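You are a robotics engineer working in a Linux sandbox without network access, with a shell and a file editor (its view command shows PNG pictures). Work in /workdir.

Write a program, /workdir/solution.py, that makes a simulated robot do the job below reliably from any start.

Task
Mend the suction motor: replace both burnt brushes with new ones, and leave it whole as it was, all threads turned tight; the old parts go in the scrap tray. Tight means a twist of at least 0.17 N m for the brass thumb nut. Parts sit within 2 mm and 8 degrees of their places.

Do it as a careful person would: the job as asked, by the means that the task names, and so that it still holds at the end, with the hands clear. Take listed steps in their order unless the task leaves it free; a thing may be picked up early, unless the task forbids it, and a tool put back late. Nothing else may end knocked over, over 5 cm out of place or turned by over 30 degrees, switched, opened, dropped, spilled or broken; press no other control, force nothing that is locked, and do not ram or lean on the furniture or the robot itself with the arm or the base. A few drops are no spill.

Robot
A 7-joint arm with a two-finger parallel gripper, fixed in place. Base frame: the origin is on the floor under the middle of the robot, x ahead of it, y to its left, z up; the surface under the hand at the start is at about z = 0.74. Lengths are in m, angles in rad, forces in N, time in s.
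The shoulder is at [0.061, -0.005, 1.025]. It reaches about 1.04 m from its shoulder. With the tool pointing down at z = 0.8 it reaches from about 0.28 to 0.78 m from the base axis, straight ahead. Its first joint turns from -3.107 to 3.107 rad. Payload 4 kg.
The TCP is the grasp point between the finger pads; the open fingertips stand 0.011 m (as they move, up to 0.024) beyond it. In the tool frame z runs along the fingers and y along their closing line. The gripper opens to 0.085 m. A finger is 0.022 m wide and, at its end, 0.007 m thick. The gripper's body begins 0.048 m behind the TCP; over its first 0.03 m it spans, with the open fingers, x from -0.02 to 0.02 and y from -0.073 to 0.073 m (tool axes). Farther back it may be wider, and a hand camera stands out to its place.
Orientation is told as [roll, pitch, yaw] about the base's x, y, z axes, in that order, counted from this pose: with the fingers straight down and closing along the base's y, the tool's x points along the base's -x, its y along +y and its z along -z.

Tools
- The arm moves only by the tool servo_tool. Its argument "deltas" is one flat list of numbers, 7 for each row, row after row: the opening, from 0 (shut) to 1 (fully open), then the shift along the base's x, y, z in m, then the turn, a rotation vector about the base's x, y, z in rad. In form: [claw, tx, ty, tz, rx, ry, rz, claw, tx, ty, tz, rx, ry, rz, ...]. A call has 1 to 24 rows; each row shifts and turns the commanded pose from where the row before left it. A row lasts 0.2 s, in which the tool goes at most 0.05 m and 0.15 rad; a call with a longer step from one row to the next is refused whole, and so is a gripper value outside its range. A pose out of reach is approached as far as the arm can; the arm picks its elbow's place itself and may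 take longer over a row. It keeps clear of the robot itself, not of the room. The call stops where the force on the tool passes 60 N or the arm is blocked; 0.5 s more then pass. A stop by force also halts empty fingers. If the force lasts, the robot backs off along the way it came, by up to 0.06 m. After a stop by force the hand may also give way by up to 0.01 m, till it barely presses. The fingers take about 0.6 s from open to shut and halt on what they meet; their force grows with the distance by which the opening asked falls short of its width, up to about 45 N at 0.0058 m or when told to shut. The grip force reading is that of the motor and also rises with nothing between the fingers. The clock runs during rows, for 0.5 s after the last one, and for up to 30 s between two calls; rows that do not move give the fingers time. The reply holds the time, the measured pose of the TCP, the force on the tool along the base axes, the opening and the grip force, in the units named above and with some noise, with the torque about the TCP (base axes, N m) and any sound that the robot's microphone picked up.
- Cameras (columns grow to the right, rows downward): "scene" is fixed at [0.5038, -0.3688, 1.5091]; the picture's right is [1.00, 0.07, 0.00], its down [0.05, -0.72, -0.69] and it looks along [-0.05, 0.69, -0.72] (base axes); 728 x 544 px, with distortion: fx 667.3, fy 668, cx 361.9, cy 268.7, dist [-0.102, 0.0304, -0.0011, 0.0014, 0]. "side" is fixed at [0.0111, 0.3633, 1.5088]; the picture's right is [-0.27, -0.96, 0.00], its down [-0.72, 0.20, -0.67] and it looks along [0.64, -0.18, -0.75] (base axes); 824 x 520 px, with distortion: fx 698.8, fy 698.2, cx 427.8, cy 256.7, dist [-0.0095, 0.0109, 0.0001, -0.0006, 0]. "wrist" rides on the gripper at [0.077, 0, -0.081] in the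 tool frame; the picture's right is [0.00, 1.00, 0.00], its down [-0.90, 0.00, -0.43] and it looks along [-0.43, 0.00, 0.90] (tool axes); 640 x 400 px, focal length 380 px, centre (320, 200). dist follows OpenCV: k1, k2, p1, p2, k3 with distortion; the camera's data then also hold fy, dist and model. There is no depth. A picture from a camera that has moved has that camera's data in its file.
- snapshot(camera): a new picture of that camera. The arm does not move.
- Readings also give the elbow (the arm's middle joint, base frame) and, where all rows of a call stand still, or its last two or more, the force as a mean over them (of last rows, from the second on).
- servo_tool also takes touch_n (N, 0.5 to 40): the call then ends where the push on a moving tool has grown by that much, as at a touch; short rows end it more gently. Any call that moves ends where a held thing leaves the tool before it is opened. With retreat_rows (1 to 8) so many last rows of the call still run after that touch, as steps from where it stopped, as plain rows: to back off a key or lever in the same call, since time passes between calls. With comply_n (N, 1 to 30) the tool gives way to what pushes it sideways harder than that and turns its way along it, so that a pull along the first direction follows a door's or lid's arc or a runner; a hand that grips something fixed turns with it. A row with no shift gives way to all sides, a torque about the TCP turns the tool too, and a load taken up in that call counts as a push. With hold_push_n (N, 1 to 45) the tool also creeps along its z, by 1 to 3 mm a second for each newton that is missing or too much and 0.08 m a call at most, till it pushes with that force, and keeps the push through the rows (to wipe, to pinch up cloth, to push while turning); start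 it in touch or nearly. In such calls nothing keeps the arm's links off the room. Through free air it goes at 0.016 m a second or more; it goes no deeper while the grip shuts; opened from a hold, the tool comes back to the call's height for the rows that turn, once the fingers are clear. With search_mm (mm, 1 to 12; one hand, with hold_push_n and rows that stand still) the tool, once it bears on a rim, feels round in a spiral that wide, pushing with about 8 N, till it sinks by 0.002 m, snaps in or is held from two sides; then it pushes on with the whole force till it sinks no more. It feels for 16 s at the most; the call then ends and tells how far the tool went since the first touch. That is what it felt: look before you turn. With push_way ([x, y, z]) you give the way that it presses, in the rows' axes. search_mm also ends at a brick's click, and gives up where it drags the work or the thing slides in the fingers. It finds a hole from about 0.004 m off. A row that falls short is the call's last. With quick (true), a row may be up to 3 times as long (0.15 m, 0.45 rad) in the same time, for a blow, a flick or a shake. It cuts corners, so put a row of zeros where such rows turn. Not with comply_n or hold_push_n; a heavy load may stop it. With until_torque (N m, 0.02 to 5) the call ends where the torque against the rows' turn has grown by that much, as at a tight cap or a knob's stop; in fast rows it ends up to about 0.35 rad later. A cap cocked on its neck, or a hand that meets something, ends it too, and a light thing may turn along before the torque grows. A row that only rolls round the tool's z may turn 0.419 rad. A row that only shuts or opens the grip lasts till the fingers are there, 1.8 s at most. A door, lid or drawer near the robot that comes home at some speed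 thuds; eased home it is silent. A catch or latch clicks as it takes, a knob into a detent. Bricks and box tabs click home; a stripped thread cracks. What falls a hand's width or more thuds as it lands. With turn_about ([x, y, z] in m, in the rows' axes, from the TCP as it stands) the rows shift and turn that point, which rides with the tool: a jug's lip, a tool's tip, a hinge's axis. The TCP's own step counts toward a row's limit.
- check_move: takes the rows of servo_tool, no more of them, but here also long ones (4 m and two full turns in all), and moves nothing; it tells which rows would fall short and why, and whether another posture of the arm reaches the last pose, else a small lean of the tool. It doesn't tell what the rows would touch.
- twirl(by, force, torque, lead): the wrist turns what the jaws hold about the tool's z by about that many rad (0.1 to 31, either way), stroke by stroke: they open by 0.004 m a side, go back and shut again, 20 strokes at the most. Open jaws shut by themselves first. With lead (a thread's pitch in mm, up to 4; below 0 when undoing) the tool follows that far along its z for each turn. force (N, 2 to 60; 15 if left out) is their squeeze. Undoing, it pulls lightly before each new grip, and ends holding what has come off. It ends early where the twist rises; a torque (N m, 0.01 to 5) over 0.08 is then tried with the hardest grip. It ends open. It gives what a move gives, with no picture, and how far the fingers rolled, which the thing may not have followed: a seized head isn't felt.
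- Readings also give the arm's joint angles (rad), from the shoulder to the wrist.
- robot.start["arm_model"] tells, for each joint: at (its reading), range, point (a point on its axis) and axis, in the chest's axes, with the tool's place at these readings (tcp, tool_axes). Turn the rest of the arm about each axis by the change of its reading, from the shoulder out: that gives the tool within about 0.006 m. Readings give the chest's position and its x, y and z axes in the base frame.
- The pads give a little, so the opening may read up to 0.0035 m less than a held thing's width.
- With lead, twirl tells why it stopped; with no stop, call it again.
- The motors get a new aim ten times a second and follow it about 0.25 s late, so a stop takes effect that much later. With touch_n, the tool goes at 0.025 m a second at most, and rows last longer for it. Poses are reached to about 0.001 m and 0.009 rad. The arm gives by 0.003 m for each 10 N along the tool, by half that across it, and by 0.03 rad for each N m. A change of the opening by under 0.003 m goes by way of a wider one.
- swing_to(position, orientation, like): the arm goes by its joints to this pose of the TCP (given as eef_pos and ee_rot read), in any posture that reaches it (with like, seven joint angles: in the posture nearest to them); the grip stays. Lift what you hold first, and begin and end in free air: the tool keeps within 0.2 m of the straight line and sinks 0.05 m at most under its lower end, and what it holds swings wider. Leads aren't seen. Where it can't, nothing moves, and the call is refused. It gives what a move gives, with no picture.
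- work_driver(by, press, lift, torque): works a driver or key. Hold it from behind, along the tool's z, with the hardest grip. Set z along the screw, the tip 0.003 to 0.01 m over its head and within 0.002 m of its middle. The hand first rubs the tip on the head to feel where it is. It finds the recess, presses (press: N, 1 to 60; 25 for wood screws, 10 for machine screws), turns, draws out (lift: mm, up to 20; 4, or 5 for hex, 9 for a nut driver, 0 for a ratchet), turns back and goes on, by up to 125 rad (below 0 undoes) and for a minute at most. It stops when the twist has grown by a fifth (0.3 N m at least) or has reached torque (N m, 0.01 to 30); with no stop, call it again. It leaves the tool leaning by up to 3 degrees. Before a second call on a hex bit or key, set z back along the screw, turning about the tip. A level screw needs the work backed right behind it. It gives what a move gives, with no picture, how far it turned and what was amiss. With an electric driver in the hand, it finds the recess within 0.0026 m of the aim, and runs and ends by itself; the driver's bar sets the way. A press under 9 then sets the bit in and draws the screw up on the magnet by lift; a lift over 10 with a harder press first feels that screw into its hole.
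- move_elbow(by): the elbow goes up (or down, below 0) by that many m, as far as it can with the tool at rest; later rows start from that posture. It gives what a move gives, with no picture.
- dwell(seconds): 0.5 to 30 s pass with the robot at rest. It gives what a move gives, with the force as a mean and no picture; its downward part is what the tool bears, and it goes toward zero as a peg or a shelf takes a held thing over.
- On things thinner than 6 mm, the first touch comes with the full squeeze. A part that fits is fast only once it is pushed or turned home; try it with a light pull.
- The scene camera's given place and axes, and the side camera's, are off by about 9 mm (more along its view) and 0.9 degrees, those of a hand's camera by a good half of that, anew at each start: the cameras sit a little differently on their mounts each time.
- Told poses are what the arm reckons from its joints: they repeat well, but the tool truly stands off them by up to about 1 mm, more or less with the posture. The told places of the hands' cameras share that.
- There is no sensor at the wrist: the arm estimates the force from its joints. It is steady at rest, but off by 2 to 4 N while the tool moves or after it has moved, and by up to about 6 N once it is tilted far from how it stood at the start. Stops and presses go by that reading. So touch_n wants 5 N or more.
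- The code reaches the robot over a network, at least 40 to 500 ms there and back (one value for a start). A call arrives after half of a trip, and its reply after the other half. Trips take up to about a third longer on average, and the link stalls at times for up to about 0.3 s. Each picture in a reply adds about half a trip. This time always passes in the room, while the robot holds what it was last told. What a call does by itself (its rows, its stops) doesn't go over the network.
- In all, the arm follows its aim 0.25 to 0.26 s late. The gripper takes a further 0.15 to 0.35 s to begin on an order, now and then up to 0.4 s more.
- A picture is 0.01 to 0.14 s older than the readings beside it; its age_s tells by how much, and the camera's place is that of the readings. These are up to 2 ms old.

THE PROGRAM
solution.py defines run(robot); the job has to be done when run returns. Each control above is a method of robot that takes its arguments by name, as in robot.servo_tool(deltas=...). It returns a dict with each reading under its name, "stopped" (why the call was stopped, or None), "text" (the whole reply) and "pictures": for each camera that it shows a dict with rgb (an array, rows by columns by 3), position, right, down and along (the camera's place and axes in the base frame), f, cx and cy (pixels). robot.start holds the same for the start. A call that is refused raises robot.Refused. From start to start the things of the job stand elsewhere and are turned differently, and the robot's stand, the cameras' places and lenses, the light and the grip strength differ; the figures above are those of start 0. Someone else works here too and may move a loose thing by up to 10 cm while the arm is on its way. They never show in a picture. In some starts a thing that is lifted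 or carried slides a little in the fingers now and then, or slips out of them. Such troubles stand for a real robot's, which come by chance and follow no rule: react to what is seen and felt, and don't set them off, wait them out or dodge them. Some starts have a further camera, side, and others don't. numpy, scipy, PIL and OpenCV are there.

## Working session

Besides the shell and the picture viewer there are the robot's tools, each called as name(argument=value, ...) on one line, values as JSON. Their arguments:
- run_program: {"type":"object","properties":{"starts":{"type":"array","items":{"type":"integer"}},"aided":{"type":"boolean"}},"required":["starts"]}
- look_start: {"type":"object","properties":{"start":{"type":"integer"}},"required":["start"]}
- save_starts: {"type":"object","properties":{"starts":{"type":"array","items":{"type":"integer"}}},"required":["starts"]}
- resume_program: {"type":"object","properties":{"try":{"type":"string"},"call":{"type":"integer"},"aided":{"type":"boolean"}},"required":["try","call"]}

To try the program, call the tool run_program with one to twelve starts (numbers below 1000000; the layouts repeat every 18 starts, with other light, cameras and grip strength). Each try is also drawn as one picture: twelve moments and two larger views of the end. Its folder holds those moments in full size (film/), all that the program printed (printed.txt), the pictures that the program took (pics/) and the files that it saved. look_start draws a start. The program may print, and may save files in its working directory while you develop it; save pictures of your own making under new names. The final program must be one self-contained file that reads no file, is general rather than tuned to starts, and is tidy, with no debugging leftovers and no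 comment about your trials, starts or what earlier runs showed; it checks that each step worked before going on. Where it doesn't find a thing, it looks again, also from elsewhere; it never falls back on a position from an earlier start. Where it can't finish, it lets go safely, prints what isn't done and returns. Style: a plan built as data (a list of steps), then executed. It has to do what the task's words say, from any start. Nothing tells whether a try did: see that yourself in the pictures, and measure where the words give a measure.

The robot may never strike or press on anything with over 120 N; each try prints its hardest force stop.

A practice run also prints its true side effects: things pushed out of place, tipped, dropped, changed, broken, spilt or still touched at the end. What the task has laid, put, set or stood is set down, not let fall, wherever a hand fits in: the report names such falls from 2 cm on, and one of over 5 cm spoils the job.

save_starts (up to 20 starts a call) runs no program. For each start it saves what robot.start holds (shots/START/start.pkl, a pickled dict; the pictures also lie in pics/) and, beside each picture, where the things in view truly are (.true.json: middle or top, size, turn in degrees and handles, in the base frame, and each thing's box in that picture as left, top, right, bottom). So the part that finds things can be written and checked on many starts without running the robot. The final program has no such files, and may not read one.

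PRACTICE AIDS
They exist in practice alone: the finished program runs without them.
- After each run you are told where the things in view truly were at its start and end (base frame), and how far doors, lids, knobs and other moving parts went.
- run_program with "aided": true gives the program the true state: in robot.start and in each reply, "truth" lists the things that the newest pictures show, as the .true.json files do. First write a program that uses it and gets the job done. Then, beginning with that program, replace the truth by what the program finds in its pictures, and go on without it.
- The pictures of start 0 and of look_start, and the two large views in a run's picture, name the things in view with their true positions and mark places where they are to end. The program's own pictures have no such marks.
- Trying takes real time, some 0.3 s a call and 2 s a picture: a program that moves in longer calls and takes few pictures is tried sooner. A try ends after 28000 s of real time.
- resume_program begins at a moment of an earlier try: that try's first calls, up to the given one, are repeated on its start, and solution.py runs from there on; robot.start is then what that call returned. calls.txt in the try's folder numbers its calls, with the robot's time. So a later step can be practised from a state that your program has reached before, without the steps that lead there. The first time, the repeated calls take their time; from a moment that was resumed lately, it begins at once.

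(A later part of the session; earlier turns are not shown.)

```bash
cd /workdir && cat src/f_grasp.py src/g_eyes.py
```

```text
# --------------------------------------------------------------------------------- grasps

WRIST_LIMIT = 2.75
PLENTY_OF_ROOM = 0.012
PITCH_RANGE = np.radians([-40, 52])
PITCHES = np.radians([0, -12, 12, -25, 25, -37, 37, 50])
LEANS = np.radians([0, -6, 6, -12, 12])
SLOT_FLOOR = grid(span(0.02, 0.004), span(0.016, 0.004), [0.004])
SIDESTEPS = [shift(x=x, z=z) for x, z in product((0, -0.006, 0.006), (0, -0.0035))]


def is_upright(pose):
    return pose[2, 2] > 0.98


def pitched(yaw, pitch, lean=0.0):
    return turn(z=yaw) @ turn(x=lean) @ turn(y=pitch) @ FINGERS_DOWN


def clearance(tool, opening, bodies):
    """How near the hand comes to these bodies, or its palm to the bench, up to PLENTY_OF_ROOM."""
    hand = np.vstack([carry_points(pose, prism.skin)
                      for prisms, pose in [(PALM, tool)] + finger_bodies(tool, opening) for prism in prisms])
    nearest = min(carry_points(tool, prism.corners)[:, 2].min() for prism in PALM) - BENCH_Z
    for prisms, pose in bodies:
        points = carry_points(inv(pose), hand)
        corners = np.vstack([prism.corners for prism in prisms])
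        points = points[np.all((points > corners.min(0) - PLENTY_OF_ROOM)
                               & (points < corners.max(0) + PLENTY_OF_ROOM), 1)]
        nearest = min(nearest, *(prism.distance(points).min(initial=PLENTY_OF_ROOM) for prism in prisms))
    return nearest


def laying_pitch(kind, held):
    """The hand's pitch at which the held part can rest most nearly upright, and the tilt left."""
    pitches = np.linspace(*PITCH_RANGE, 185)
    rests = np.array([pose[2, :3] for rest in kind.rests for pose in kind.spun(rest)])
    ups = np.c_[np.sin(pitches), 0 * pitches, -np.cos(pitches)] @ held[:3, :3]
    misses = np.arccos(np.clip(ups @ rests.T, -1, 1))
    tilts = np.arccos(np.clip(rests[:, 2], -1, 1)) + misses + 20 * np.maximum(misses - kind.steady, 0)
    return pitches[tilts.min(1).argmin()], tilts.min()


def seating_pose(arm, motor, part, held):
    """The tool's pose at which the part, held like this, is in its seat."""
    seat = motor @ part.seat
    tools = [pose @ inv(held) for pose in part.kind.spun(seat)]
    in_line = [tool for tool in tools if abs(tool[:3, 1] @ motor[:3, 1]) > 0.96] or tools
    tool = arm.within_reach(min(in_line, key=lambda tool: abs(arm.wrist_angle(tool))))
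    return shift(*(seat - tool @ held)[:3, 3]) @ tool


def fit_to_seat(arm, motor, part, held):
    """Whether the part can be put in its seat the way it is held."""
    kind, tool = part.kind, seating_pose(arm, motor, part, held)
    off = carry_points(held, kind.pinch) - carry_points(inv(kind.grip), kind.pinch)
    return (held[2, 2] < -np.cos(0.1) and abs(off[0]) < 0.004 and -0.003 < off[2] < 0.0045
            and abs(tool[:3, 1] @ motor[:3, 1]) > 0.96 and abs(arm.wrist_angle(tool)) < WRIST_LIMIT)


def grasps_on(arm, kind, pose, leans=LEANS):
    """All the tool's poses, each with the width gripped, that could take a part off the bench."""
    floor = carry_points(pose, kind.corners)[:, 2].min()
    lowest = floor + (kind.tip_height if is_upright(pose) else 0.003)
    for line, width, middle in kind.holds:
        line, middle = pose[:3, :3] @ line, carry_points(pose, middle)
        if abs(line[2]) > 0.31 or middle[2] < lowest - 0.001:
            continue
        for half, pitch, lean in product((-np.pi / 2, np.pi / 2), PITCHES, leans):
            attitude = pitched(np.arctan2(line[1], line[0]) + half, pitch, lean)
            tool = arm.within_reach(shift(*middle) @ attitude @ shift(z=0.006 - tip_depth(width)))
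            tips = carry_points(tool, grid([-0.011, 0.011], [-width / 2, width / 2], [tip_depth(width)]))
            tool = shift(z=max(lowest - tips[:, 2].min(), 0)) @ tool
            if abs(arm.wrist_angle(tool)) < WRIST_LIMIT and abs(tool[:3, 1] @ line) > np.cos(0.23):
                yield tool, width


def choose_grasp(arm, bench, part, failed):
    """The plainest grasp that has room, if possible one with which the part can go straight in."""
    options = []
    for tool, width in grasps_on(arm, part.kind, part.pose):
        held = part.kind.squeezed(inv(tool) @ part.pose)
        spin = yaw_of(inv(bench.motor @ part.seat) @ seating_pose(arm, bench.motor, part, held) @ held)
        cost = (2 * laying_pitch(part.kind, held)[1] + norm(lean_of(tool @ FINGERS_DOWN)) + 2 * abs(tool[2, 1])
                + 0.6 * (not fit_to_seat(arm, bench.motor, part, held))
                + 0.4 * (abs(spin) > 0.1 and not part.kind.thread)
                + 0.05 * abs(arm.wrist_angle(tool)) + 0.08 * norm(rotvec_of(tool @ inv(arm.pose)))
                - 10 * width * (not is_upright(part.pose))
                + sum(norm((tool - other)[:3] * [1, 1, 1, 20]) < 0.2 for other in failed))
        options += [(cost + 250 * norm(step[:3, 3]), tool @ step, width)
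                    for step in SIDESTEPS if (tool @ step)[2, 3] > tool[2, 3] - 0.001]
    best = (np.inf, None, None)
    for cost, tool, width in sorted(options, key=lambda option: option[0]):
        if cost >= best[0]:
            break
        opening = width + SPARE_OPENING
        room = clearance(tool, opening, bench.bodies(part))
        if (room < 0.002 or clearance(tool, opening, [(part.kind.prisms, part.pose)]) < 0.0005
                or any(clearance(shift(z=z) @ tool, opening, bench.fixtures()) < 0.002 for z in (0.02, 0.045))):
            continue
        eye = (tool @ CAMERA_MOUNT)[:3, 3] + 0.04 * UP
        cost += 150 * max(0.009 - room, 0) + 3 * bench.overhangs(tool)
        cost += 2 * hidden(carry_points(part.pose, part.kind.corners), eye, bench.fixtures()).mean()
        if cost < best[0]:
            best = (cost, tool, width)
    if best[1] is None:
        raise Trouble("there is no room for the hand round the part")
    return best[1:]


def has_room(bench, tool, width):
    return (not bench.overhangs(tool)
            and clearance(tool, width + SPARE_OPENING, bench.bodies()) > 0.01)


def lowered(tool, part, spot):
    """The tool's pose, shifted till the held part lies on this spot."""
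    pose = tool @ part.pose
    lowest = min(carry_points(pose, part.kind.corners)[:, 2].min(),
                 carry_points(tool, TIP_CORNERS)[:, 2].min() - 0.001)
    return shift(*spot - [*carry_points(pose, part.kind.middle)[:2], lowest]) @ tool


def parkings(arm, bench, part):
    """The tool's poses that set the held part down on a free spot, as upright as it can be."""
    kind, pitch = part.kind, laying_pitch(part.kind, part.pose)[0]
    wrists = sorted(span(2.5, 0.5), key=lambda angle: abs(angle - np.clip(arm.wound, -1.8, 1.8)))
    for spot, wrist in product(bench.free_spots(kind, arm.shoulder), wrists):
        tool = lowered(pitched(arm.bearing(spot) + np.pi + wrist, pitch), part, spot)
        if arm.strain(tool) == 0 and has_room(bench, tool, arm.width):
            yield tool


def choose_parking(arm, bench, part):
    """Where to set the held part down: if it is not upright yet, where a new grasp can right it."""
    options = []
    for tool in islice(parkings(arm, bench, part), 150):
        options.append(tool)
        pose = tool @ part.pose
        tilt = norm(lean_of(pose))
        if tilt < 1 or any(laying_pitch(part.kind, inv(grasp) @ pose)[1] < 0.5 * tilt + 0.1
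                           and has_room(bench, grasp, width)
                           for grasp, width in grasps_on(arm, part.kind, pose, [0])):
            return tool
    if not options:
        raise Trouble("there is no free spot on the bench")
    return options[0]


def choose_slot(arm, bench, part, picture):
    """The tool's pose that lays the held brush in the half of the tray that looks emptier."""
    kind = part.kind
    slots = [bench.tray @ shift(x=x, z=TRAY_FLOOR) @ turn(z=np.pi / 2) for x in (-0.017, 0.017)]
    slot = max(slots, key=lambda slot: picture.shows("yellow", carry_points(slot, SLOT_FLOOR)).mean())
    tool = pitched(0, laying_pitch(kind, part.pose)[0])
    tools = []
    for pose in kind.spun(slot):
        along = (inv(pose) @ tool @ part.pose)[:3, 0]
        turned = turn(z=-np.arctan2(along[1], along[0])) @ tool
        tools.append(arm.within_reach(lowered(turned, part, slot[:3, 3])))
    return min(tools, key=lambda tool: abs(arm.wrist_angle(tool)) - 500 * clearance(tool, arm.width, bench.bodies()))


# -------------------------------------------------------------------------------- looking

TRAVEL_Z = BENCH_Z + 0.22
LIKELY, SURE = 0.48, 0.62


class Looker:
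    """Carries the hand camera about and keeps what is known of the bench up to date."""

    def __init__(self, robot):
        self.robot, self.arm = robot, Arm(robot)
        self.bench = self.mount = None

    def rise(self, height=TRAVEL_Z):
        if self.arm.aim[2, 3] < height - 0.005:
            self.arm.move(shift(z=height - self.arm.aim[2, 3]) @ self.arm.aim)

    def go_over(self, tool):
        """Goes to above this pose, high enough to clear the motor."""
        self.rise()
        self.arm.move(shift(z=max(TRAVEL_Z - tool[2, 3], 0)) @ tool)

    def hover(self, tool, height):
        miss = inv(self.arm.within_reach(shift(z=self.arm.aim[2, 3] - tool[2, 3]) @ tool)) @ self.arm.aim
        if not is_small(miss, 0.008, 0.1):
            self.go_over(tool)
        self.arm.move(shift(z=height) @ tool)

    def snapshot(self, camera):
        return self.robot.snapshot(camera=camera)["pictures"][camera]

    def look(self):
        picture = Picture(self.snapshot("wrist"), self.arm.pose, self.arm.width)
        if self.mount is not None:
            picture.pose = picture.tool @ self.mount
            self.bench.note_bare_mat(picture)
        return picture

    def look_round(self):
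        """Pictures from above the bench in front of the leaflet, beginning nearest to the hand."""
        arm, start = self.arm, self.arm.aim[:3, 3]
        places = carry_points(self.bench.leaflet, grid(span(0.28, 0.14), [-0.05, -0.19, -0.33], [0.28]))
        places = places[abs(norm(places[:, :2] - arm.shoulder[:2], axis=1) - 0.55) < 0.25]
        for place in sorted(places, key=lambda place: norm(place - start)):
            self.go_over(arm.pointing_down(place, 0))
            yield self.look()

    def spot_board(self):
        """Where the board is, from the fixed cameras or else from a sweep of the hand camera."""
        arm = self.arm
        fixed = [name for name in self.robot.start["pictures"] if name != "wrist"]
        yield spot_motor([Picture(self.snapshot(name)) for name in fixed], arm.shoulder)
        for bearing in (0, 0.6, -0.6, 1.2, -1.2):
            place = arm.shoulder + [0.5 * np.cos(bearing), 0.5 * np.sin(bearing), 0.1]
            arm.unfold(arm.pointing_down(place, 0))
            yield spot_motor([self.look()], arm.shoulder)

    def survey(self):
        """Finds the motor, the leaflet and the tray, and calibrates the hand camera on the motor."""
        arm, self.mount = self.arm, None
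        for rough in self.spot_board():
            if rough is not None:
                arm.unfold(arm.pointing_down(rough[:3, 3] + 0.31 * UP, 0) @ shift(x=0.02))
                pictures = [self.look()]
                motor, _ = match_near(MOTOR_PATTERN, pictures, rough, 0.05, np.pi, turns=24)
                motor, score = match_near(MOTOR_PATTERN, pictures, motor, 0.008, 0.12)
                if score > 0.65:
                    break
        else:
            raise Trouble("the motor is not to be seen")
        for half, height, back in ((0, 0.3, 0.04), (0, 0.2, 0.005), (np.pi, 0.2, 0.005), (np.pi, 0.3, 0.04)):
            tool = motor @ turn(z=half) @ shift(z=height) @ FINGERS_DOWN
            wrist = np.clip(arm.wrist_angle(tool), -WRIST_LIMIT, WRIST_LIMIT)
            arm.move(arm.pointing_down(tool[:3, 3], wrist) @ shift(x=back))
            pictures.append(self.look())
        mount, motor, support = calibrate(pictures, motor, Bench(motor).stack() + [(BOARD, shift())])
        if support < 0.5:
            raise Trouble("the motor does not look as it should")
        self.mount, self.bench = mount, Bench(motor)
        for picture in pictures:
            picture.pose = picture.tool @ mount
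        behind = carry_points(motor, grid([0], np.arange(0.09, 0.35, 0.002), [0]))
        self.bench.leaflet, _ = match_pattern(LEAFLET_PATTERN, pictures, behind, yaw_of(motor) + span(0.2, 0.01))
        self.find_tray(pictures)
        for picture in pictures:
            self.bench.note_bare_mat(picture)
        for part in self.bench.at("bench"):
            self.see_anywhere(part, pictures)

    def find_tray(self, pictures):
        """Finds the tray in these pictures, or else by looking round."""
        bench = self.bench
        places = bench.cells[::2, ::2].reshape(-1, 3)
        for picture in chain(pictures, self.look_round()):
            likely = places[picture.shows("yellow", places[:, None] + TRAY_PATTERN[1][2]).mean(1) > 0.4]
            if len(likely):
                tray, _ = match_pattern(TRAY_PATTERN, [picture], likely, np.arange(18) * np.pi / 18)
                tray, score = match_near(TRAY_PATTERN, [picture], tray, 0.01, 0.15)
                if score > 0.75:
                    bench.tray = tray
                    return
        raise Trouble("the scrap tray is not to be seen")

    def look_into_tray(self):
        self.go_over(self.arm.pointing_down(self.bench.tray[:3, 3], 0) @ shift(x=0.02))
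        picture = self.look()
        self.find_tray([picture])
        return picture

    def see_motor(self, picture):
        bench = self.bench
        motor, support = measure_motor(picture, bench.board, bench.motor, bench.stack(), bench.hand_in(picture))
        if support < 0.3:
            raise Trouble("the motor is not where it was")
        bench.motor = shift(z=BENCH_Z - motor[2, 3]) @ motor
        return motor

    def see_held(self, part, picture):
        _, part.pose = measure_held(picture, part.kind, part.pose)

    def see_loose(self, part, picture):
        """Measures a part that the picture shows where it was last seen, or else on the mat nearby."""
        kind, before, bodies = part.kind, part.pose, self.bench.bodies(part)
        credit, pose = refined([Sight(picture, kind, bodies, carry_points(before, kind.middle))], before, ON_LEVEL)
        found = [(credit - 0.04, pose)] if credit > SURE else []
        found += [(credit - norm((pose - before)[:3, 3]), pose)
                  for credit, pose in find_on_mat(picture, kind, bodies) if credit > SURE]
        _, part.pose = best_of(found)
        if part.pose is None:
            raise Trouble("the part is no longer where it was")
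        if is_upright(part.pose) and is_upright(before):
            part.pose = kind.spun_like(part.pose, before)

    def see_anywhere(self, part, pictures, least=SURE):
        finds = find_anywhere(pictures, part.kind, self.bench.bodies(part))
        _, part.pose = best_of(find for find in finds if find[0] > least and self.bench.is_over_mat(find[1]))
        return part.pose is not None

    def find(self, part):
        """Looks round till two or more pictures show where a part lies."""
        pictures = []
        for picture in self.look_round():
            pictures.append(picture)
            if len(pictures) % 3 == 0 and self.see_anywhere(part, pictures):
                return
        if not self.see_anywhere(part, pictures, LIKELY):
            raise Trouble("the part is not to be seen")

    def is_seated(self, part, picture):
        """Whether the picture shows the part in its seat."""
        motor = self.see_motor(picture)
        seat, sight = motor @ part.seat, Sight(picture, part.kind, self.bench.fixtures(part))
        prior = [0.001, 0.001, 0, 0, 0, 0.02 * (part.kind.spins != ROUND)]
        pose, support = max((fit_part([sight], seat @ shift(x=off), motor, prior) for off in span(0.002, 0.002)),
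                            key=lambda fit: fit[1][0])
        return support[0] > 0.5 and is_small(inv(seat) @ pose, 0.002, np.radians(8))
```

```bash
cd /workdir && cat src/c1_picture.py src/c2_fit.py src/c4_parts.py
```

```text
# ------------------------------------------------------------------------------- pictures

MAT_TINT = np.array([-0.47, -0.32])


class Picture:
    """A picture with its camera: pose has the axes right, down and along."""

    def __init__(self, data, tool=None, width=None):
        self.rgb = np.asarray(data["rgb"], np.float32)
        self.focal = np.array([data["f"], data.get("fy", data["f"])])
        self.centre = np.array([data["cx"], data["cy"]]) - 0.5
        self.distortion = data.get("dist")
        axes = np.column_stack([data["right"], data["down"], data["along"]])
        self.pose = shift(*data["position"]) @ turn(*Rotation.from_matrix(axes).as_rotvec())
        self.tool = tool
        self.fingers = [] if tool is None else finger_bodies(tool, width)

    @property
    def eye(self):
        return self.pose[:3, 3]

    def pixels(self, points, pose=None):
        """Where points of the base frame show. Those behind the camera land far outside."""
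        local = carry_points(inv(self.pose if pose is None else pose), points)
        flat = local[..., :2] / np.maximum(local[..., 2:], 0.005)
        if self.distortion is not None:
            k1, k2, p1, p2, k3 = self.distortion
            x, y = flat[..., 0], flat[..., 1]
            r2 = np.minimum(x * x + y * y, 1.0)
            gain = 1 + r2 * (k1 + r2 * (k2 + r2 * k3))
            flat = np.stack([x * gain + 2 * p1 * x * y + p2 * (r2 + 2 * x * x),
                             y * gain + 2 * p2 * x * y + p1 * (r2 + 2 * y * y)], -1)
        return flat * self.focal + self.centre

    def ray(self, pixel):
        """The direction in which a pixel of the hand camera looks."""
        ray = self.pose[:3, :3] @ [*(pixel - self.centre) / self.focal, 1.0]
        return ray / norm(ray)

    def point_at(self, pixel, height):
        ray = self.ray(pixel)
        return self.eye + ray * (height - self.eye[2]) / ray[2]

    def inside(self, pixels, margin=0):
        size = np.array(self.rgb.shape[1::-1])
        return np.all((pixels >= margin) & (pixels <= size - 1 - margin), -1)

    def within(self, mask, points):
        """For each point, whether it shows in the picture where the mask is set."""
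        pixels = self.pixels(points)
        seen = self.inside(pixels)
        index = np.rint(pixels * seen[..., None]).astype(int)
        return mask[index[..., 1], index[..., 0]] & seen

    def shows(self, colour, points):
        return self.within(self.colours[colour], points)

    def paint(self, canvas, prism, pose, corner=0):
        outline = cv2.convexHull(((self.pixels(carry_points(pose, prism.corners)) - corner) * 16).astype(np.int32))
        cv2.fillConvexPoly(canvas, outline, 1, shift=4)

    def mask_of(self, bodies, margin=3):
        """The pixels that these bodies take up."""
        canvas = np.zeros(self.rgb.shape[:2], np.uint8)
        for prisms, pose in bodies:
            for prism in prisms:
                if carry_points(inv(self.pose) @ pose, prism.middle)[2] > 0:
                    self.paint(canvas, prism, pose)
        return cv2.dilate(canvas, np.ones((2 * margin + 1,) * 2)) > 0

    @cached_property
    def colours(self):
        """A mask for each colour of the job. The bench's green mat sets the white balance."""
        smooth = cv2.GaussianBlur(self.rgb, (0, 0), 0.7) + 6
        tint = np.log(smooth[..., [0, 2]] / smooth[..., 1:2])
        green = (tint[..., 0] < -0.25) & (tint[..., 1] < -0.12) & (smooth[..., 1] > 45)
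        light = smooth.max(-1) / 140
        if green.mean() > 0.03:
            tint -= np.clip(np.median(tint[green], 0) - MAT_TINT, -0.2, 0.2)
            light *= 140 / np.median(smooth[green][:, 1])
        red, blue = tint[..., 0], tint[..., 1]
        masks = {
            "mat": (red < -0.2) & (blue < -0.1) & (blue > -0.6) & (light > 0.2),
            "wood": (red > 0.05) & (red < 0.5) & (blue < -0.17) & (blue > -0.75) & (light > 0.5),
            "brass": (red > -0.5) & (red < 0.34) & (blue < np.maximum(red - 0.65, -0.6)),
            "brown": (red > -0.04) & (red < 0.3) & (blue < -0.15) & (blue > -0.62) & (light < 0.85),
            "yellow": (red > -0.08) & (red < 0.45) & (blue < -0.6) & (light > 0.5),
            "blue": (blue > 0.05) & (blue - red > 0.35),
            "red": (red > 0.35) & (blue > -0.3),
            "pale": (abs(red) < 0.2) & (abs(blue) < 0.2) & (light > 0.5),
        }
        masks["dark"] = (light < 0.65) & (red > -0.2) & ~masks["blue"] & (blue > -0.6)
        glare = smooth[..., :2].min(-1) > 246
        masks["brass"] |= glare & (smooth[..., 2] < 250)
        masks["pale"] |= glare & (smooth[..., 2] > 235)
        return masks


def square(half_x, half_y, z, count=7):
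    side = np.linspace(-1, 1, count)
    points = np.vstack([grid(side, [-1, 1], [0]), grid([-1, 1], side[1:-1], [0])])
    return points * [half_x, half_y, 0] + [0, 0, z]


# Patterns for the big things: (weight, colour, points in the thing's frame).
MOTOR_PATTERN = [
    (2.0, "wood", square(0.069, 0.074, 0.009) + [0, 0.005, 0]),
    (1.0, "mat", square(0.084, 0.089, 0.005) + [0, 0.005, 0]),
    (-1.0, "wood", grid([-0.02, 0.02], [-0.02, 0.02], [0.02, 0.05])),
    (-1.0, "mat", grid([-0.02, 0.02], [-0.02, 0.02], [0.02, 0.06])),
    (0.5, "pale", grid([-0.012, 0.012], [-0.012, 0.012], [0.137])),
    (0.3, "pale", grid([0.04, 0.05, 0.06], [0.05, 0.06], [0.035])),
    (0.7, "yellow", grid([-0.005, 0.005], [-0.051, -0.041, 0.041, 0.051], [0.14])),
]
TRAY_PATTERN = [
    (1.0, "yellow", square(0.051, 0.046, 0.027)),
    (0.5, "yellow", square(0.03, 0.025, 0.02, 3)),
    (-1.0, "yellow", square(0.061, 0.056, 0.028)),
    (0.5, "mat", square(0.07, 0.065, 0.014)),
]
LEAFLET_PATTERN = [
    (1.0, "pale", carry_points(turn(x=-LEAFLET_LEAN), grid(span(0.16, 0.02), [0], [0.003, 0.013]))),
    (1.0, "mat", grid(span(0.16, 0.02), [-0.012, -0.003], [0])),
]


def match_pattern(pattern, pictures, places, yaws):
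    """The level pose at which the pictures agree best with the pattern, and how well, up to 1."""
    scores = np.zeros((len(yaws), len(places)))
    for (row, yaw), (weight, colour, points) in product(enumerate(yaws), pattern):
        spread = places[:, None] + carry_points(turn(z=yaw), points)
        scores[row] += weight * np.mean([p.shows(colour, spread).mean(1) for p in pictures], 0)
    rows, columns = np.nonzero(scores > scores.max() - 0.03)
    best = np.c_[places[columns], 0.05 * yaws[rows]]
    middle = norm(best - np.median(best, 0), axis=1).argmin()
    return level(places[columns[middle]], yaws[rows[middle]]), scores.max() / sum(max(w, 0) for w, _, _ in pattern)


def match_near(pattern, pictures, pose, distance, angle, steps=8, turns=6):
    places = pose[:3, 3] + grid(span(distance, distance / steps), span(distance, distance / steps), [0])
    return match_pattern(pattern, pictures, places, yaw_of(pose) + span(angle, angle / turns))


def spot_motor(pictures, shoulder):
    """Roughly where the motor stands, or None."""
    places = grid(shoulder[0] + span(0.8, 0.016), shoulder[1] + span(0.8, 0.016), [BENCH_Z])
    places = places[abs(norm(places[:, :2] - shoulder[:2], axis=1) - 0.53) < 0.27]
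    rim = places[:, None] + MOTOR_PATTERN[0][2]
    guesses = []
    for picture in pictures:
        likely = places[picture.shows("wood", rim).mean(1) > 0.12]
        if len(likely):
            pose, _ = match_pattern(MOTOR_PATTERN, [picture], likely, np.arange(24) * np.pi / 12)
            guesses.append(match_near(MOTOR_PATTERN, [picture], pose, 0.016, 0.2, 5))
    pose, score = max(guesses, key=lambda guess: guess[1], default=(None, 0))
    return pose if score > 0.5 else None


# --------------------------------------------------------------------------- edge fitting
# A body is a pair (list of prisms, pose).
# A view is (picture, camera pose, bodies to fit, other bodies that may hide them).

def hidden(points, eye, bodies):
    covered = np.zeros(len(points), bool)
    for prisms, pose in bodies:
        local, local_eye = carry_points(inv(pose), points), carry_points(inv(pose), eye)
        for prism in prisms:
            covered |= prism.hides(local, local_eye)
    return covered


def visible_edges(view, body):
    picture, camera, bodies, others = view
    prisms, pose = body
    eye = carry_points(inv(pose), camera[:3, 3])
    edges = np.vstack([prism.edges(eye, 3 * norm(eye - prism.middle) / picture.focal[0])
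                       for prism in prisms if prism.traced])
    points = carry_points(pose, edges[:, :3])
    return edges[picture.inside(picture.pixels(points, camera), 5)
                 & ~hidden(points, camera[:3, 3], bodies + others)]


def nearest_edges(picture, pixels, normals, spread):
    """How far along each normal the picture has an edge, and how much to trust it."""
    steps = np.arange(-np.ceil(2.5 * spread) - 2, np.ceil(2.5 * spread) + 2.1, 0.5)
    tangents = normals[:, ::-1] * [1, -1]
    line = pixels[:, None] + steps[:, None] * normals[:, None]
    profile = np.mean([cv2.remap(picture.rgb, (line + k * tangents[:, None]).astype(np.float32), None,
                                 cv2.INTER_CUBIC, borderMode=cv2.BORDER_REPLICATE)
                       for k in (-2, -1, 0, 1, 2)], 0)
    slope = norm(profile[:, 2:] - profile[:, :-2], axis=2)
    left, peak, right = slope[:, :-2], slope[:, 1:-1], slope[:, 2:]
    is_peak = (peak > left) & (peak >= right)
    offsets = steps[2:-2] + 0.25 * (right - left) / np.where(is_peak, 2 * peak - left - right, np.inf)
    contrast = peak / (5 + 0.12 * profile[:, 2:-2].mean(2))
    trust = is_peak * contrast ** 2 / (1 + contrast ** 2) * np.exp(-0.5 * (offsets / spread) ** 2)
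    total = trust.sum(1) + 1e-9
    return (trust * offsets).sum(1) / total, np.minimum(total, 1)


def fit_edges(views_of, prior, spreads=(3, 2, 1.5, 1, 0.8, 0.8)):
    """Finds the numbers x for which the bodies of views_of(x) lie on the pictures' edges.

    prior holds the expected size of each number, and spreads the search distances in pixels.
    Also returns, for each body of each view, the share of its edges that were found.
    """
    prior = np.array(prior, float)
    x = np.zeros(len(prior))
    for stage, spread in enumerate(spreads):
        views = views_of(x * prior)
        if stage % 3 == 0:
            edges = [[visible_edges(view, body) for body in view[2]] for view in views]
        varied = [views_of((x + 0.01 * unit) * prior) for unit in np.eye(len(x))]
        matrix, vector, support = np.eye(len(x)), -x, []
        for v, (picture, camera, bodies, _) in enumerate(views):
            support.append([0.0] * len(bodies))
            for b, (_, pose) in enumerate(bodies):
                points, ways = edges[v][b][:, :3], edges[v][b][:, 3:]
                if len(points) < 6:
                    continue
                pixels = picture.pixels(carry_points(pose, points), camera)
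                ahead = picture.pixels(carry_points(pose, points + 0.001 * ways), camera) - pixels
                normals = ahead[:, ::-1] * [1, -1] / (norm(ahead, axis=1, keepdims=True) + 1e-9)
                offsets, trust = nearest_edges(picture, pixels, normals, spread)
                moved = np.array([picture.pixels(carry_points(other[v][2][b][1], points), other[v][1])
                                  for other in varied])
                jacobian = ((moved - pixels) * normals).sum(2) / 0.01
                weighted = jacobian * trust / (1.5 * spread) ** 2
                matrix, vector = matrix + weighted @ jacobian.T, vector + weighted @ offsets
                support[v][b] = np.mean(trust > 0.3)
        x = x + np.linalg.solve(matrix, vector)
    return x * prior, support


# -------------------------------------------------------------------------- finding parts

ON_LEVEL = np.array([0.003, 0.003, 0, 0, 0, 0.15])
ON_ANY_LEVEL = np.array([0.003, 0.003, 0.003, 0, 0, 0.15])
ANY_WAY = np.array([0.003, 0.003, 0.003, 0.15, 0.15, 0.15])


class Sight:
    """A picture in which a part is looked for among known bodies.

    Pixels don't count where a body has the part's colour, or stands in front of the given point.
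    """

    def __init__(self, picture, kind, bodies, point=None):
        self.picture, self.kind, self.bodies = picture, kind, bodies + picture.fingers
        confusing = []
        for prisms, pose in self.bodies:
            eye = carry_points(inv(pose), picture.eye)
            confusing += [([prism], pose) for prism in prisms if prism.colour in (kind.colour, "any")
                          or point is not None and not prism.behind(carry_points(inv(pose), [point]), eye)]
        self.counted = ~picture.mask_of(confusing, 1)

    def blobs(self):
        """The middles of the patches that have the part's colour and about its size."""
        picture, kind = self.picture, self.kind
        mask = (picture.colours[kind.colour] & self.counted).astype(np.uint8)
        filled = cv2.morphologyEx(mask, cv2.MORPH_CLOSE, np.ones((13, 13)))
        _, labels, stats, middles = cv2.connectedComponentsWithStats(
            cv2.morphologyEx(filled, cv2.MORPH_OPEN, np.ones((3, 3))))
        for number in np.flatnonzero(stats[1:, cv2.CC_STAT_AREA] > 40) + 1:
            point = picture.point_at(middles[number], BENCH_Z + kind.middle[2])
            size = kind.radius * picture.focal[0] / carry_points(inv(picture.pose), point)[2]
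            pixels = np.argwhere((labels == number) & (mask > 0))
            if len(pixels) > 0.15 * size ** 2 and stats[number, 2:4].max() < 6 * size:
                yield pixels.mean(0)[::-1]

    def render(self, pose):
        """The part's prisms, numbered from 1, in a window of the picture; and that window."""
        picture, prisms = self.picture, self.kind.prisms
        pixels = picture.pixels(carry_points(pose, self.kind.corners))
        size = np.array(picture.rgb.shape[1::-1])
        low = np.clip(pixels.min(0) - 6, 0, size - 1).astype(int)
        high = np.clip(pixels.max(0) + 7, low + 1, size).astype(int)
        labels = np.zeros((high - low)[::-1], np.uint8)
        eye = carry_points(inv(pose), picture.eye)
        for index, prism in enumerate(prisms):
            shape = np.zeros_like(labels)
            picture.paint(shape, prism, pose, low)
            covers = np.array([True] + [other.behind(prism.corners, eye) for other in prisms[:index]])
            labels[(shape > 0) & covers[labels]] = index + 1
        return labels, np.s_[low[1]:high[1], low[0]:high[0]]

    def likeness(self, pose):
        """How well the picture's colours agree with the part at this pose, up to 1."""
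        labels, window = self.render(pose)
        counted, colours = self.counted[window], self.picture.colours
        main = colours[self.kind.colour][window]
        agree = np.zeros(labels.shape)
        for number, prism in enumerate(self.kind.prisms, 1):
            washed_out = ~(main | colours["mat"][window]) & (prism.colour != self.kind.colour)
            if prism.colour:
                agree += (labels == number) * np.maximum(colours[prism.colour][window], 0.6 * washed_out)
        stray = main & (cv2.dilate(labels, np.ones((11, 11))) > 0) & (labels == 0)
        return (agree - stray)[counted].sum() / max((labels > 0)[counted].sum(), 0.6 * (labels > 0).sum(), 100)

    def unseen(self, pose):
        """By how much too little of the part at this pose is in view."""
        skin = carry_points(pose, np.vstack([prism.skin for prism in self.kind.prisms]))
        return max(0.85 - self.picture.within(self.counted, skin).mean(), 0)

    def credit(self, pose, support):
        """How far to believe a fit whose edges have this support, up to 1."""
        return 0.6 * self.likeness(pose) + 0.35 * support + 0.05 * (pose[2, 2] > 0.9) - 0.5 * self.unseen(pose)

    def laid_over(self, pixel, pose):
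        """The pose, shifted on the level till the part's main colour is centred on the pixel."""
        picture, kind = self.picture, self.kind
        middle = carry_points(pose, kind.middle)
        target = picture.point_at(pixel, middle[2])
        pose = shift(*target - middle) @ pose
        labels, (rows, columns) = self.render(pose)
        main = np.argwhere(np.array([False] + [prism.colour == kind.colour for prism in kind.prisms])[labels])
        drawn = main.mean(0)[::-1] + [columns.start, rows.start] if len(main) else pixel
        return shift(*target - picture.point_at(drawn, middle[2])) @ pose


def fit_part(sights, pose, axes, prior):
    """Fits a part's edges by shifts and turns along these axes. Returns its pose and their support."""
    frame = shift(*carry_points(pose, sights[0].kind.pinch) - axes[:3, 3]) @ axes
    local = inv(frame) @ pose

    def views_of(x):
        moved = nudged(frame, x) @ local
        return [(s.picture, s.picture.pose, [(s.kind.prisms, moved)], s.bodies) for s in sights]
    change, support = fit_edges(views_of, prior)
    return nudged(frame, change) @ local, np.ravel(support)


def refined(sights, pose, freedom):
    """Moves a part to where its colours, and then its edges, agree best. Returns credit and pose."""
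    def score_of(pose):
        return sum(sight.likeness(pose) for sight in sights)
    score, steps = score_of(pose), np.diag(freedom)[freedom > 0]
    for scale, step, way in product((1, 1, 0.4, 0.4), steps, (1, -1)):
        change = scale * way * step
        for _ in range(3):
            moved = shift(*change[:3]) @ turned_about(pose, carry_points(pose, sights[0].kind.middle), change[3:])
            gain = score_of(moved) - score
            if gain < 0.005:
                break
            score, pose = score + gain, moved
    pose, supports = fit_part(sights, pose, shift(), freedom)
    return np.mean([sight.credit(pose, support) for sight, support in zip(sights, supports)]), pose


def identified(sights, pixels, height=None):
    """The credit and pose of a part that shows at these pixels: on the bench, or near a height."""
    kind, guesses = sights[0].kind, []
    for rest in kind.rests:
        lying = kind.resting(rest, BENCH_Z) if height is None else shift(z=height) @ rest @ shift(*-kind.middle)
        looks_round = kind.spins == ROUND and abs(rest[2, 2]) > 0.99
        turns = []
        for yaw in np.arange(1 if looks_round else 24) * np.pi / 12:
            poses = [sight.laid_over(pixel, turn(z=yaw) @ lying) for sight, pixel in zip(sights, pixels)]
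            turns.append((np.mean([s.likeness(pose) for s, pose in zip(sights, poses)]), np.mean(poses, 0)))
        best = int(np.argmax([score for score, _ in turns]))
        guesses += [turns[index] for index in {best, (best + 12) % len(turns)}]
    least = max(best_of(guesses)[0] - 0.2, 0.2)
    fits = [refined(sights, pose, ON_LEVEL if height is None else ON_ANY_LEVEL)
            for score, pose in guesses if score > least]
    leaning = [] if height is None else [refined(sights, pose, ANY_WAY) for _, pose in fits]
    return best_of(fits + [(credit - 0.04, pose) for credit, pose in leaning])


def find_on_mat(picture, kind, bodies):
    """The credit and pose of each part of this kind that one picture shows lying on the mat."""
    open_view = ~picture.mask_of(bodies + picture.fingers, 1)
    for pixel in Sight(picture, kind, bodies).blobs():
        point = picture.point_at(pixel, BENCH_Z + kind.middle[2])
        around = point + square(kind.radius + 0.012, kind.radius + 0.012, 0)
        if picture.shows("mat", around).sum() > 0.55 * picture.within(open_view, around).sum():
            yield identified([Sight(picture, kind, bodies, point)], [pixel])


def find_anywhere(pictures, kind, bodies):
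    """The same for parts that lie anyhow on anything, where lines of sight to their blobs cross."""
    lines = [(picture, pixel) for picture in pictures for pixel in Sight(picture, kind, bodies).blobs()
             if picture.inside(pixel, 22)]
    while len(lines) > 1:
        points = np.array([picture.point_at(pixel, BENCH_Z + height)
                           for picture, pixel in lines for height in np.arange(0.006, 0.16, 0.003)])
        misses = np.array([norm(np.cross(points - picture.eye, picture.ray(pixel)), axis=1)
                           for picture, pixel in lines]) / (0.005 + 0.15 * kind.radius)
        best = np.exp(-misses ** 2).sum(0).argmax()
        point, crossing = points[best], misses[:, best] < 1.6
        if crossing.sum() < 2:
            return
        seen = [(Sight(picture, kind, bodies, point), pixel) for picture, pixel in compress(lines, crossing)]
        seen.sort(key=lambda item: norm(item[0].picture.eye - point) + 2 * item[0].unseen(shift(*point - kind.middle)))
        lines = list(compress(lines, ~crossing))
        if np.ptp([sight.picture.ray(pixel) for sight, pixel in seen[:3]], axis=0).max() > 0.15:
            yield identified(*zip(*seen[:3]), point[2])


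def measure_held(picture, kind, expected):
    """The credit and the pose, in the tool's frame, of the held part.

    From one picture, a part that has slid down looks much like one that sits farther back. So
    either is believed only where it explains the picture clearly better.
    """
    sight = Sight(picture, kind, [])
    guesses = [(picture.tool @ shift(x=off), 0.0015, 0.0004, 10 * abs(off)) for off in span(0.004, 0.002)]
    guesses += [(shift(z=-slide) @ picture.tool, 0.0007, 0.002, 0.05) for slide in np.arange(1, 6) * 0.002]
    scored = []
    for frame, across, down, doubt in guesses:
        prior = [across, 0.001, down, 0.005, 0.01, 0.005]
        pose, support = fit_part([sight], frame @ expected, picture.tool, prior)
        scored.append((0.4 * sight.likeness(pose) + 0.6 * support[0] - doubt, inv(picture.tool) @ pose))
    return best_of(scored)
```

```bash
cd /workdir && ls runs | tail -30 && cat dev/calls.py dev/lib.py dev/shim.py dev/dropshim.py dev/build.sh dev/troubles.sh dev/sub.py
```

```text
019_start30
019_start32
019_start33
019_start35
019_start36
019_start37
020_start0
020_start11
020_start14
020_start2
020_start23
020_start25
020_start27
020_start3
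020_start33
020_start34
020_start4
020_start6
021_start0
021_start11
021_start14
021_start2
021_start23
021_start25
021_start28
021_start3
021_start33
021_start35
021_start4
021_start6
import pickle,sys,numpy as np
np.set_printoptions(precision=2,suppress=True,linewidth=200)
L=pickle.load(open(f'/workdir/runs/{sys.argv[1]}/log.pkl','rb'))['log']; t0,t1=map(float,sys.argv[2:4]); st=int(sys.argv[4]) if len(sys.argv)>4 else 1
for n,k,o,c in [l for l in L if t0<=l[2].get('t',-1)<=t1][::st]:
    d=np.reshape(k.get('deltas',[0]*7),(-1,7))
    print(c,o['t'],n[:5],len(d),f'{d[0,0]*85:.0f}',(d[:,1:4].sum(0)*1000).round(1),f'{d[:,6].sum():.2f} |',np.array(o['eef_pos'])*1000,f"w{o['grip_width']*1000:.1f}",'F',np.array(o['wrist_force']).round(0),'q',np.array(o['joint angles'])[[2,3,4,6]],f"e{o['elbow'][2]:.2f}",(o['stopped'] or '')[:45])
import sys, pickle, glob, time, json
sys.path.insert(0,'/workdir/dev')
from mont import mont
for f in sorted(glob.glob('/workdir/src/*.py')): exec(compile(open(f).read(),f,'exec'))
def draw(view, box=None, sc=3, cols=((0,0,255),(255,0,255),(0,255,255),(255,255,0),(0,255,0))):
    pic,cam,bodies,_=view; im=pic.rgb[...,::-1].astype(np.uint8)
    x0,y0,x1,y1=box or (0,0,im.shape[1],im.shape[0])
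    im=cv2.resize(im[y0:y1,x0:x1],None,fx=sc,fy=sc,interpolation=cv2.INTER_CUBIC)
    im=(255*(im/255.)**0.7).astype(np.uint8)
    for i,b in enumerate(bodies):
        e=visible_edges(view,b)
        for q in (pic.pixels(carry_points(b[1],e[:,:3]),cam)+0.5-[x0,y0])*sc-0.5:
            cv2.circle(im,(int(q[0]*16),int(q[1]*16)),16 if sc>1.5 else 8,cols[i%len(cols)],-1,cv2.LINE_AA,4)
    return im
def old(f):
    d=pickle.load(open(f'/workdir/runs/{f}.pkl','rb')); T=shift(*d['p']); T[:3,:3]=d['R']; return Picture(d['pic'],T,d['w'])
def survey_pics(d): return [Picture(s['pic'],s['tool'],s['w']) for s in pickle.load(open(d+'/survey.pkl','rb'))]
np.set_printoptions(precision=2,suppress=True,linewidth=170)
class Run:
    def __init__(s,name):
        s.name=name.split('/')[-1]; d=pickle.load(open(f'/workdir/runs/{s.name}/log.pkl','rb')); s.pics,s.log,s.start=d['pics'],d['log'],d['start']
    def at(s,i):
        d=s.pics[i]; p=Picture(dict(d['pic'],rgb=cv2.imdecode(d['pic']['rgb'],1)),d.get('tool'),d.get('w')); m=Mechanic(s)
        if d.get('mount') is not None:
            p.pose=p.tool@d['mount']; m.mount=d['mount']; m.bench=b=Bench(d['board']); b.motor,b.tray,b.leaflet,b.bare=d['motor'],d['tray'],d['leaflet'],d['bare'].copy()
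            for n,(pl,po) in d['parts'].items(): b.parts[n].place,b.parts[n].pose=pl.replace('tray','bench'),po
            m.arm.pose=m.arm.aim=p.tool; m.arm.width=d['w']
        return m,p
    def truth(s,i,name):
        T=s.pics[i]['truth']; T=T['things'] if isinstance(T,dict) else T or []
        return [(t['centre'],t['yaw'],t['tilt']) for t in T if name in t['name'] and 'centre' in t]
PAL=dict(mat=(60,140,60),pale=(220,220,220),dark=(30,30,30),wood=(90,140,190),brass=(0,200,255),blue=(255,80,0),red=(0,0,255))
def cm(p):
    o=np.zeros(p.rgb.shape); n=np.zeros(p.rgb.shape[:2])
    for c,v in PAL.items(): o[p.colours[c]]+=v; n+=p.colours[c]
    o[n==0]=(255,0,255); return (o/np.maximum(n,1)[...,None]).astype(np.uint8)
def F(v):
    q = v @ FINGERS_DOWN if v[2, 2] < -0.3 else v
    return '<%.1f %.1f %.1f y%.1f l%.1f,%.1f%s>' % (*v[:3, 3] * 1000, np.degrees(yaw_of(q)), *np.degrees(lean_of(q))[:2], 'v' * (q is not v))


# ---- development shim
import pickle, sys, time, traceback
_LOG, _PICS, _TXT = [], [], []
_STOP = None; _LIMIT = 1900
def _f(v):
    if isinstance(v, np.ndarray) and v.shape == (4, 4):
        q = v @ FINGERS_DOWN if v[2, 2] < -0.3 else v
        return '<%.1f %.1f %.1f y%.1f l%.1f,%.1f%s>' % (*v[:3, 3] * 1000, np.degrees(yaw_of(q)), *np.degrees(lean_of(q))[:2], 'v' * (q is not v))
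    if isinstance(v, (tuple, list)): return ' '.join(_f(x) for x in v)
    if isinstance(v, (float, np.floating)): return '%.4f' % v if abs(v) < 0.1 else '%.2f' % v
    if isinstance(v, Part): return v.name
    return str(v) if isinstance(v, (int, str, bool, np.bool_)) else ''
def _say(s): _TXT.append('%6.1f %s' % (_LOG[-1][2].get('t', 0) if _LOG else 0, s))
def _trace(owner, name, after=None):
    fn = owner[name] if isinstance(owner, dict) else getattr(owner, name)
    def g(*a, **k):
        t = time.process_time(); r = fn(*a, **k); t = time.process_time() - t
        _say(f'{name} {after(*a) if after else ""} -> {_f(r)}' + (f' cpu{t:.1f}' if t > 1.5 else '')); return r
    owner.__setitem__(name, g) if isinstance(owner, dict) else setattr(owner, name, g)
for _n in ('calibrate', 'measure_motor', 'measure_held', 'choose_grasp', 'choose_parking', 'choose_slot', 'identified'): _trace(globals(), _n)
_trace(Looker, 'see_loose', lambda s, q, p: _f(q.pose)); _trace(Looker, 'see_anywhere', lambda s, q, *p: _f(q.pose)); _trace(Looker, 'is_seated'); _trace(Looker, 'find_tray', lambda s, *a: _f([s.bench.tray, inv(s.bench.motor) @ s.bench.leaflet]))
_H = lambda a: _f(a.pose) + ' ' + ' '.join(l[:50] for l in a.reply['text'].splitlines() if l.startswith(('heard', 'stopped', 'fingers rolled')))
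_trace(Arm, 'feel', lambda s, g, *a: _f(g) + _H(s)); _trace(Arm, 'feel_round', _H); _trace(Arm, 'twirl', lambda s: _H(s) + str(s.reply['stopped']))
_forget = Arm.forget_aim
def _forget2(s):
    who = traceback.extract_stack()[-2].name
    if who in ('move', 'wind_back'): _say(f'   resync in {who} call {_R.n} {_f(s.aim)} {_f(s.pose)}')
    _forget(s)
Arm.forget_aim = _forget2
_look = Looker.look
def _look2(s):
    p = _look(s); b = s.bench; who = [f.name for f in traceback.extract_stack()[-4:-1]]
    st = dict(mount=s.mount, tool=p.tool, w=s.arm.width, who=who, call=_R.n, t=s.arm.reply['t'])
    if b: st.update(board=b.board, motor=b.motor, tray=b.tray, leaflet=b.leaflet, bare=b.bare.copy(), parts={n: (q.place, q.pose) for n, q in b.parts.items()})
    _PICS[-1].update(st); _say(f'pic#{len(_PICS) - 1} call {_R.n} {who[-1]} w={s.arm.width * 1000:.1f} elbow {s.arm.reply["elbow"][2]:.2f}'); return p
Looker.look = _look2
_carry = carry_out
def carry_out(m, step):
    if m.bench:
        for n, q in m.bench.parts.items(): q.name = n
    _say('== ' + step.words)
    if _STOP and _STOP in step.words: raise SystemExit
    return _carry(m, step)
_print = print
def print(*a): _say('!! ' + ' '.join(map(str, a))); _print(int(_LOG[-1][2].get('t', 0)) if _LOG else 0, *a)
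class _R:
    n = 0
    def __init__(s, r): s.r, s.start, s.Refused = r, r.start, r.Refused
    def __getattr__(s, name):
        def g(**k):
            _R.n += 1; o = getattr(s.r, name)(**k)
            if name == 'snapshot': _PICS.append(dict(pic=o['pictures'][k['camera']], truth=o.get('truth')))
            else:
                _LOG.append((name, k, {a: b for a, b in o.items() if a not in ('pictures', 'truth')}, _R.n))
                for l in o['text'].splitlines():
                    if l.startswith('heard') or 'left the tool' in l or 'out of reach' in l: _say(f'   call {_R.n} {o.get("eef_pos")} {l[:90]}')
                if o.get('t', 0) > _LIMIT: raise SystemExit
            return o
        return g
_run = run
def run(robot):
    try: _run(_R(robot))
    except SystemExit: _print('cut short')
    except Exception: _print(traceback.format_exc()[-900:]); _say(traceback.format_exc())
    for p in _PICS: p['pic'] = dict(p['pic'], rgb=cv2.imencode('.png', np.asarray(p['pic']['rgb'], np.uint8))[1])
    pickle.dump(dict(log=_LOG, pics=_PICS, start={k: v for k, v in robot.start.items() if k != 'pictures'}), open('log.pkl', 'wb'))
    open('trace.txt', 'w').write('\n'.join(_TXT) + '\n')
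# ---- drop drill: the shim opens the fingers at random moments of carrying, to exercise the recovery
_rng = None; _LOST = set(); _P = 0.012; _LIMIT = 2300
_Rget = _R.__getattr__
def _Rget2(s, name):
    g = _Rget(s, name)
    if name != 'servo_tool': return g
    def h(**k):
        global _rng
        _rng = _rng or np.random.default_rng(7 + int(abs(sum(s.start['joint angles'])) * 1e4) + int(np.asarray(s.start['pictures']['wrist']['rgb']).sum()))
        d = np.reshape(k['deltas'], (-1, 7)).copy(); w = _LOG[-1][2]['grip_width'] if _LOG else 0
        if len(k) == 1 and d[0, 0] == 0 and w > .008 and norm(d[:, 1:4].sum(0)) > .03:
            hit = np.flatnonzero(_rng.random(len(d)) < _P)
            if len(hit):
                d[hit[0]:, 0] = (w + .007) / .085; _say(f'   DRILL drop at row {hit[0]}/{len(d)}')
                g(deltas=[float(x) for x in d.ravel()]); return g(deltas=[0.0] * 7)
        return g(**k)
    return h
_R.__getattr__ = _Rget2
_carry2 = carry_out
_find = Looker.find
def _find2(s, part):
    if part.name in _LOST: raise Trouble('lost')
    try: return _find(s, part)
    except Trouble as e:
        if 'not to be seen' in str(e): _LOST.add(part.name)
        raise
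Looker.find = _find2
def carry_out(m, step):
    if step.part in _LOST: return True
    if not _carry2(m, step) and step.part:
        _LOST.add(step.part); _print('GAVE UP', step.part); _carry2(m, Step('let go safely', Mechanic.give_up))
        if m.bench.parts[step.part].place == 'bench': m.bench.parts[step.part].pose = None
    return True
def print(*a): _say('!! ' + ' '.join(map(str, a)))
#!/bin/bash
# build.sh [dev [stop-words]]
cd /workdir; cat src/*.py > solution.py
if [ "$1" = dev ]; then cat dev/shim.py >> solution.py; [ -n "$2" ] && echo "_STOP = '$2'" >> solution.py; fi
python3 -c "import solution" && wc -l solution.py
for d in /workdir/runs/$1*; do echo $(basename $d) $(grep -c DRILL $d/trace.txt); grep '!!' $d/trace.txt | sed "s/!! Trouble with//; s/, its carbon toward the shaft//; s/ in the scrap tray//" | awk '{t=$1; $1=""; if ($0!=p) print "   " t substr($0,1,130); p=$0}' | grep -v -e ': lost' -e Done -e "${2:-@@}"; done
def sub(f,a,b):
    f='/workdir/src/'+f if '/' not in f else f
    s=open(f).read(); assert s.count(a)>=1,(f,a); open(f,'w').write(s.replace(a,b))
def cut(f,a,b,new):
    f='/workdir/src/'+f; s=open(f).read(); i=s.index(a); j=s.index(b,i) if b else len(s); open(f,'w').write(s[:i]+new+s[j:])
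```

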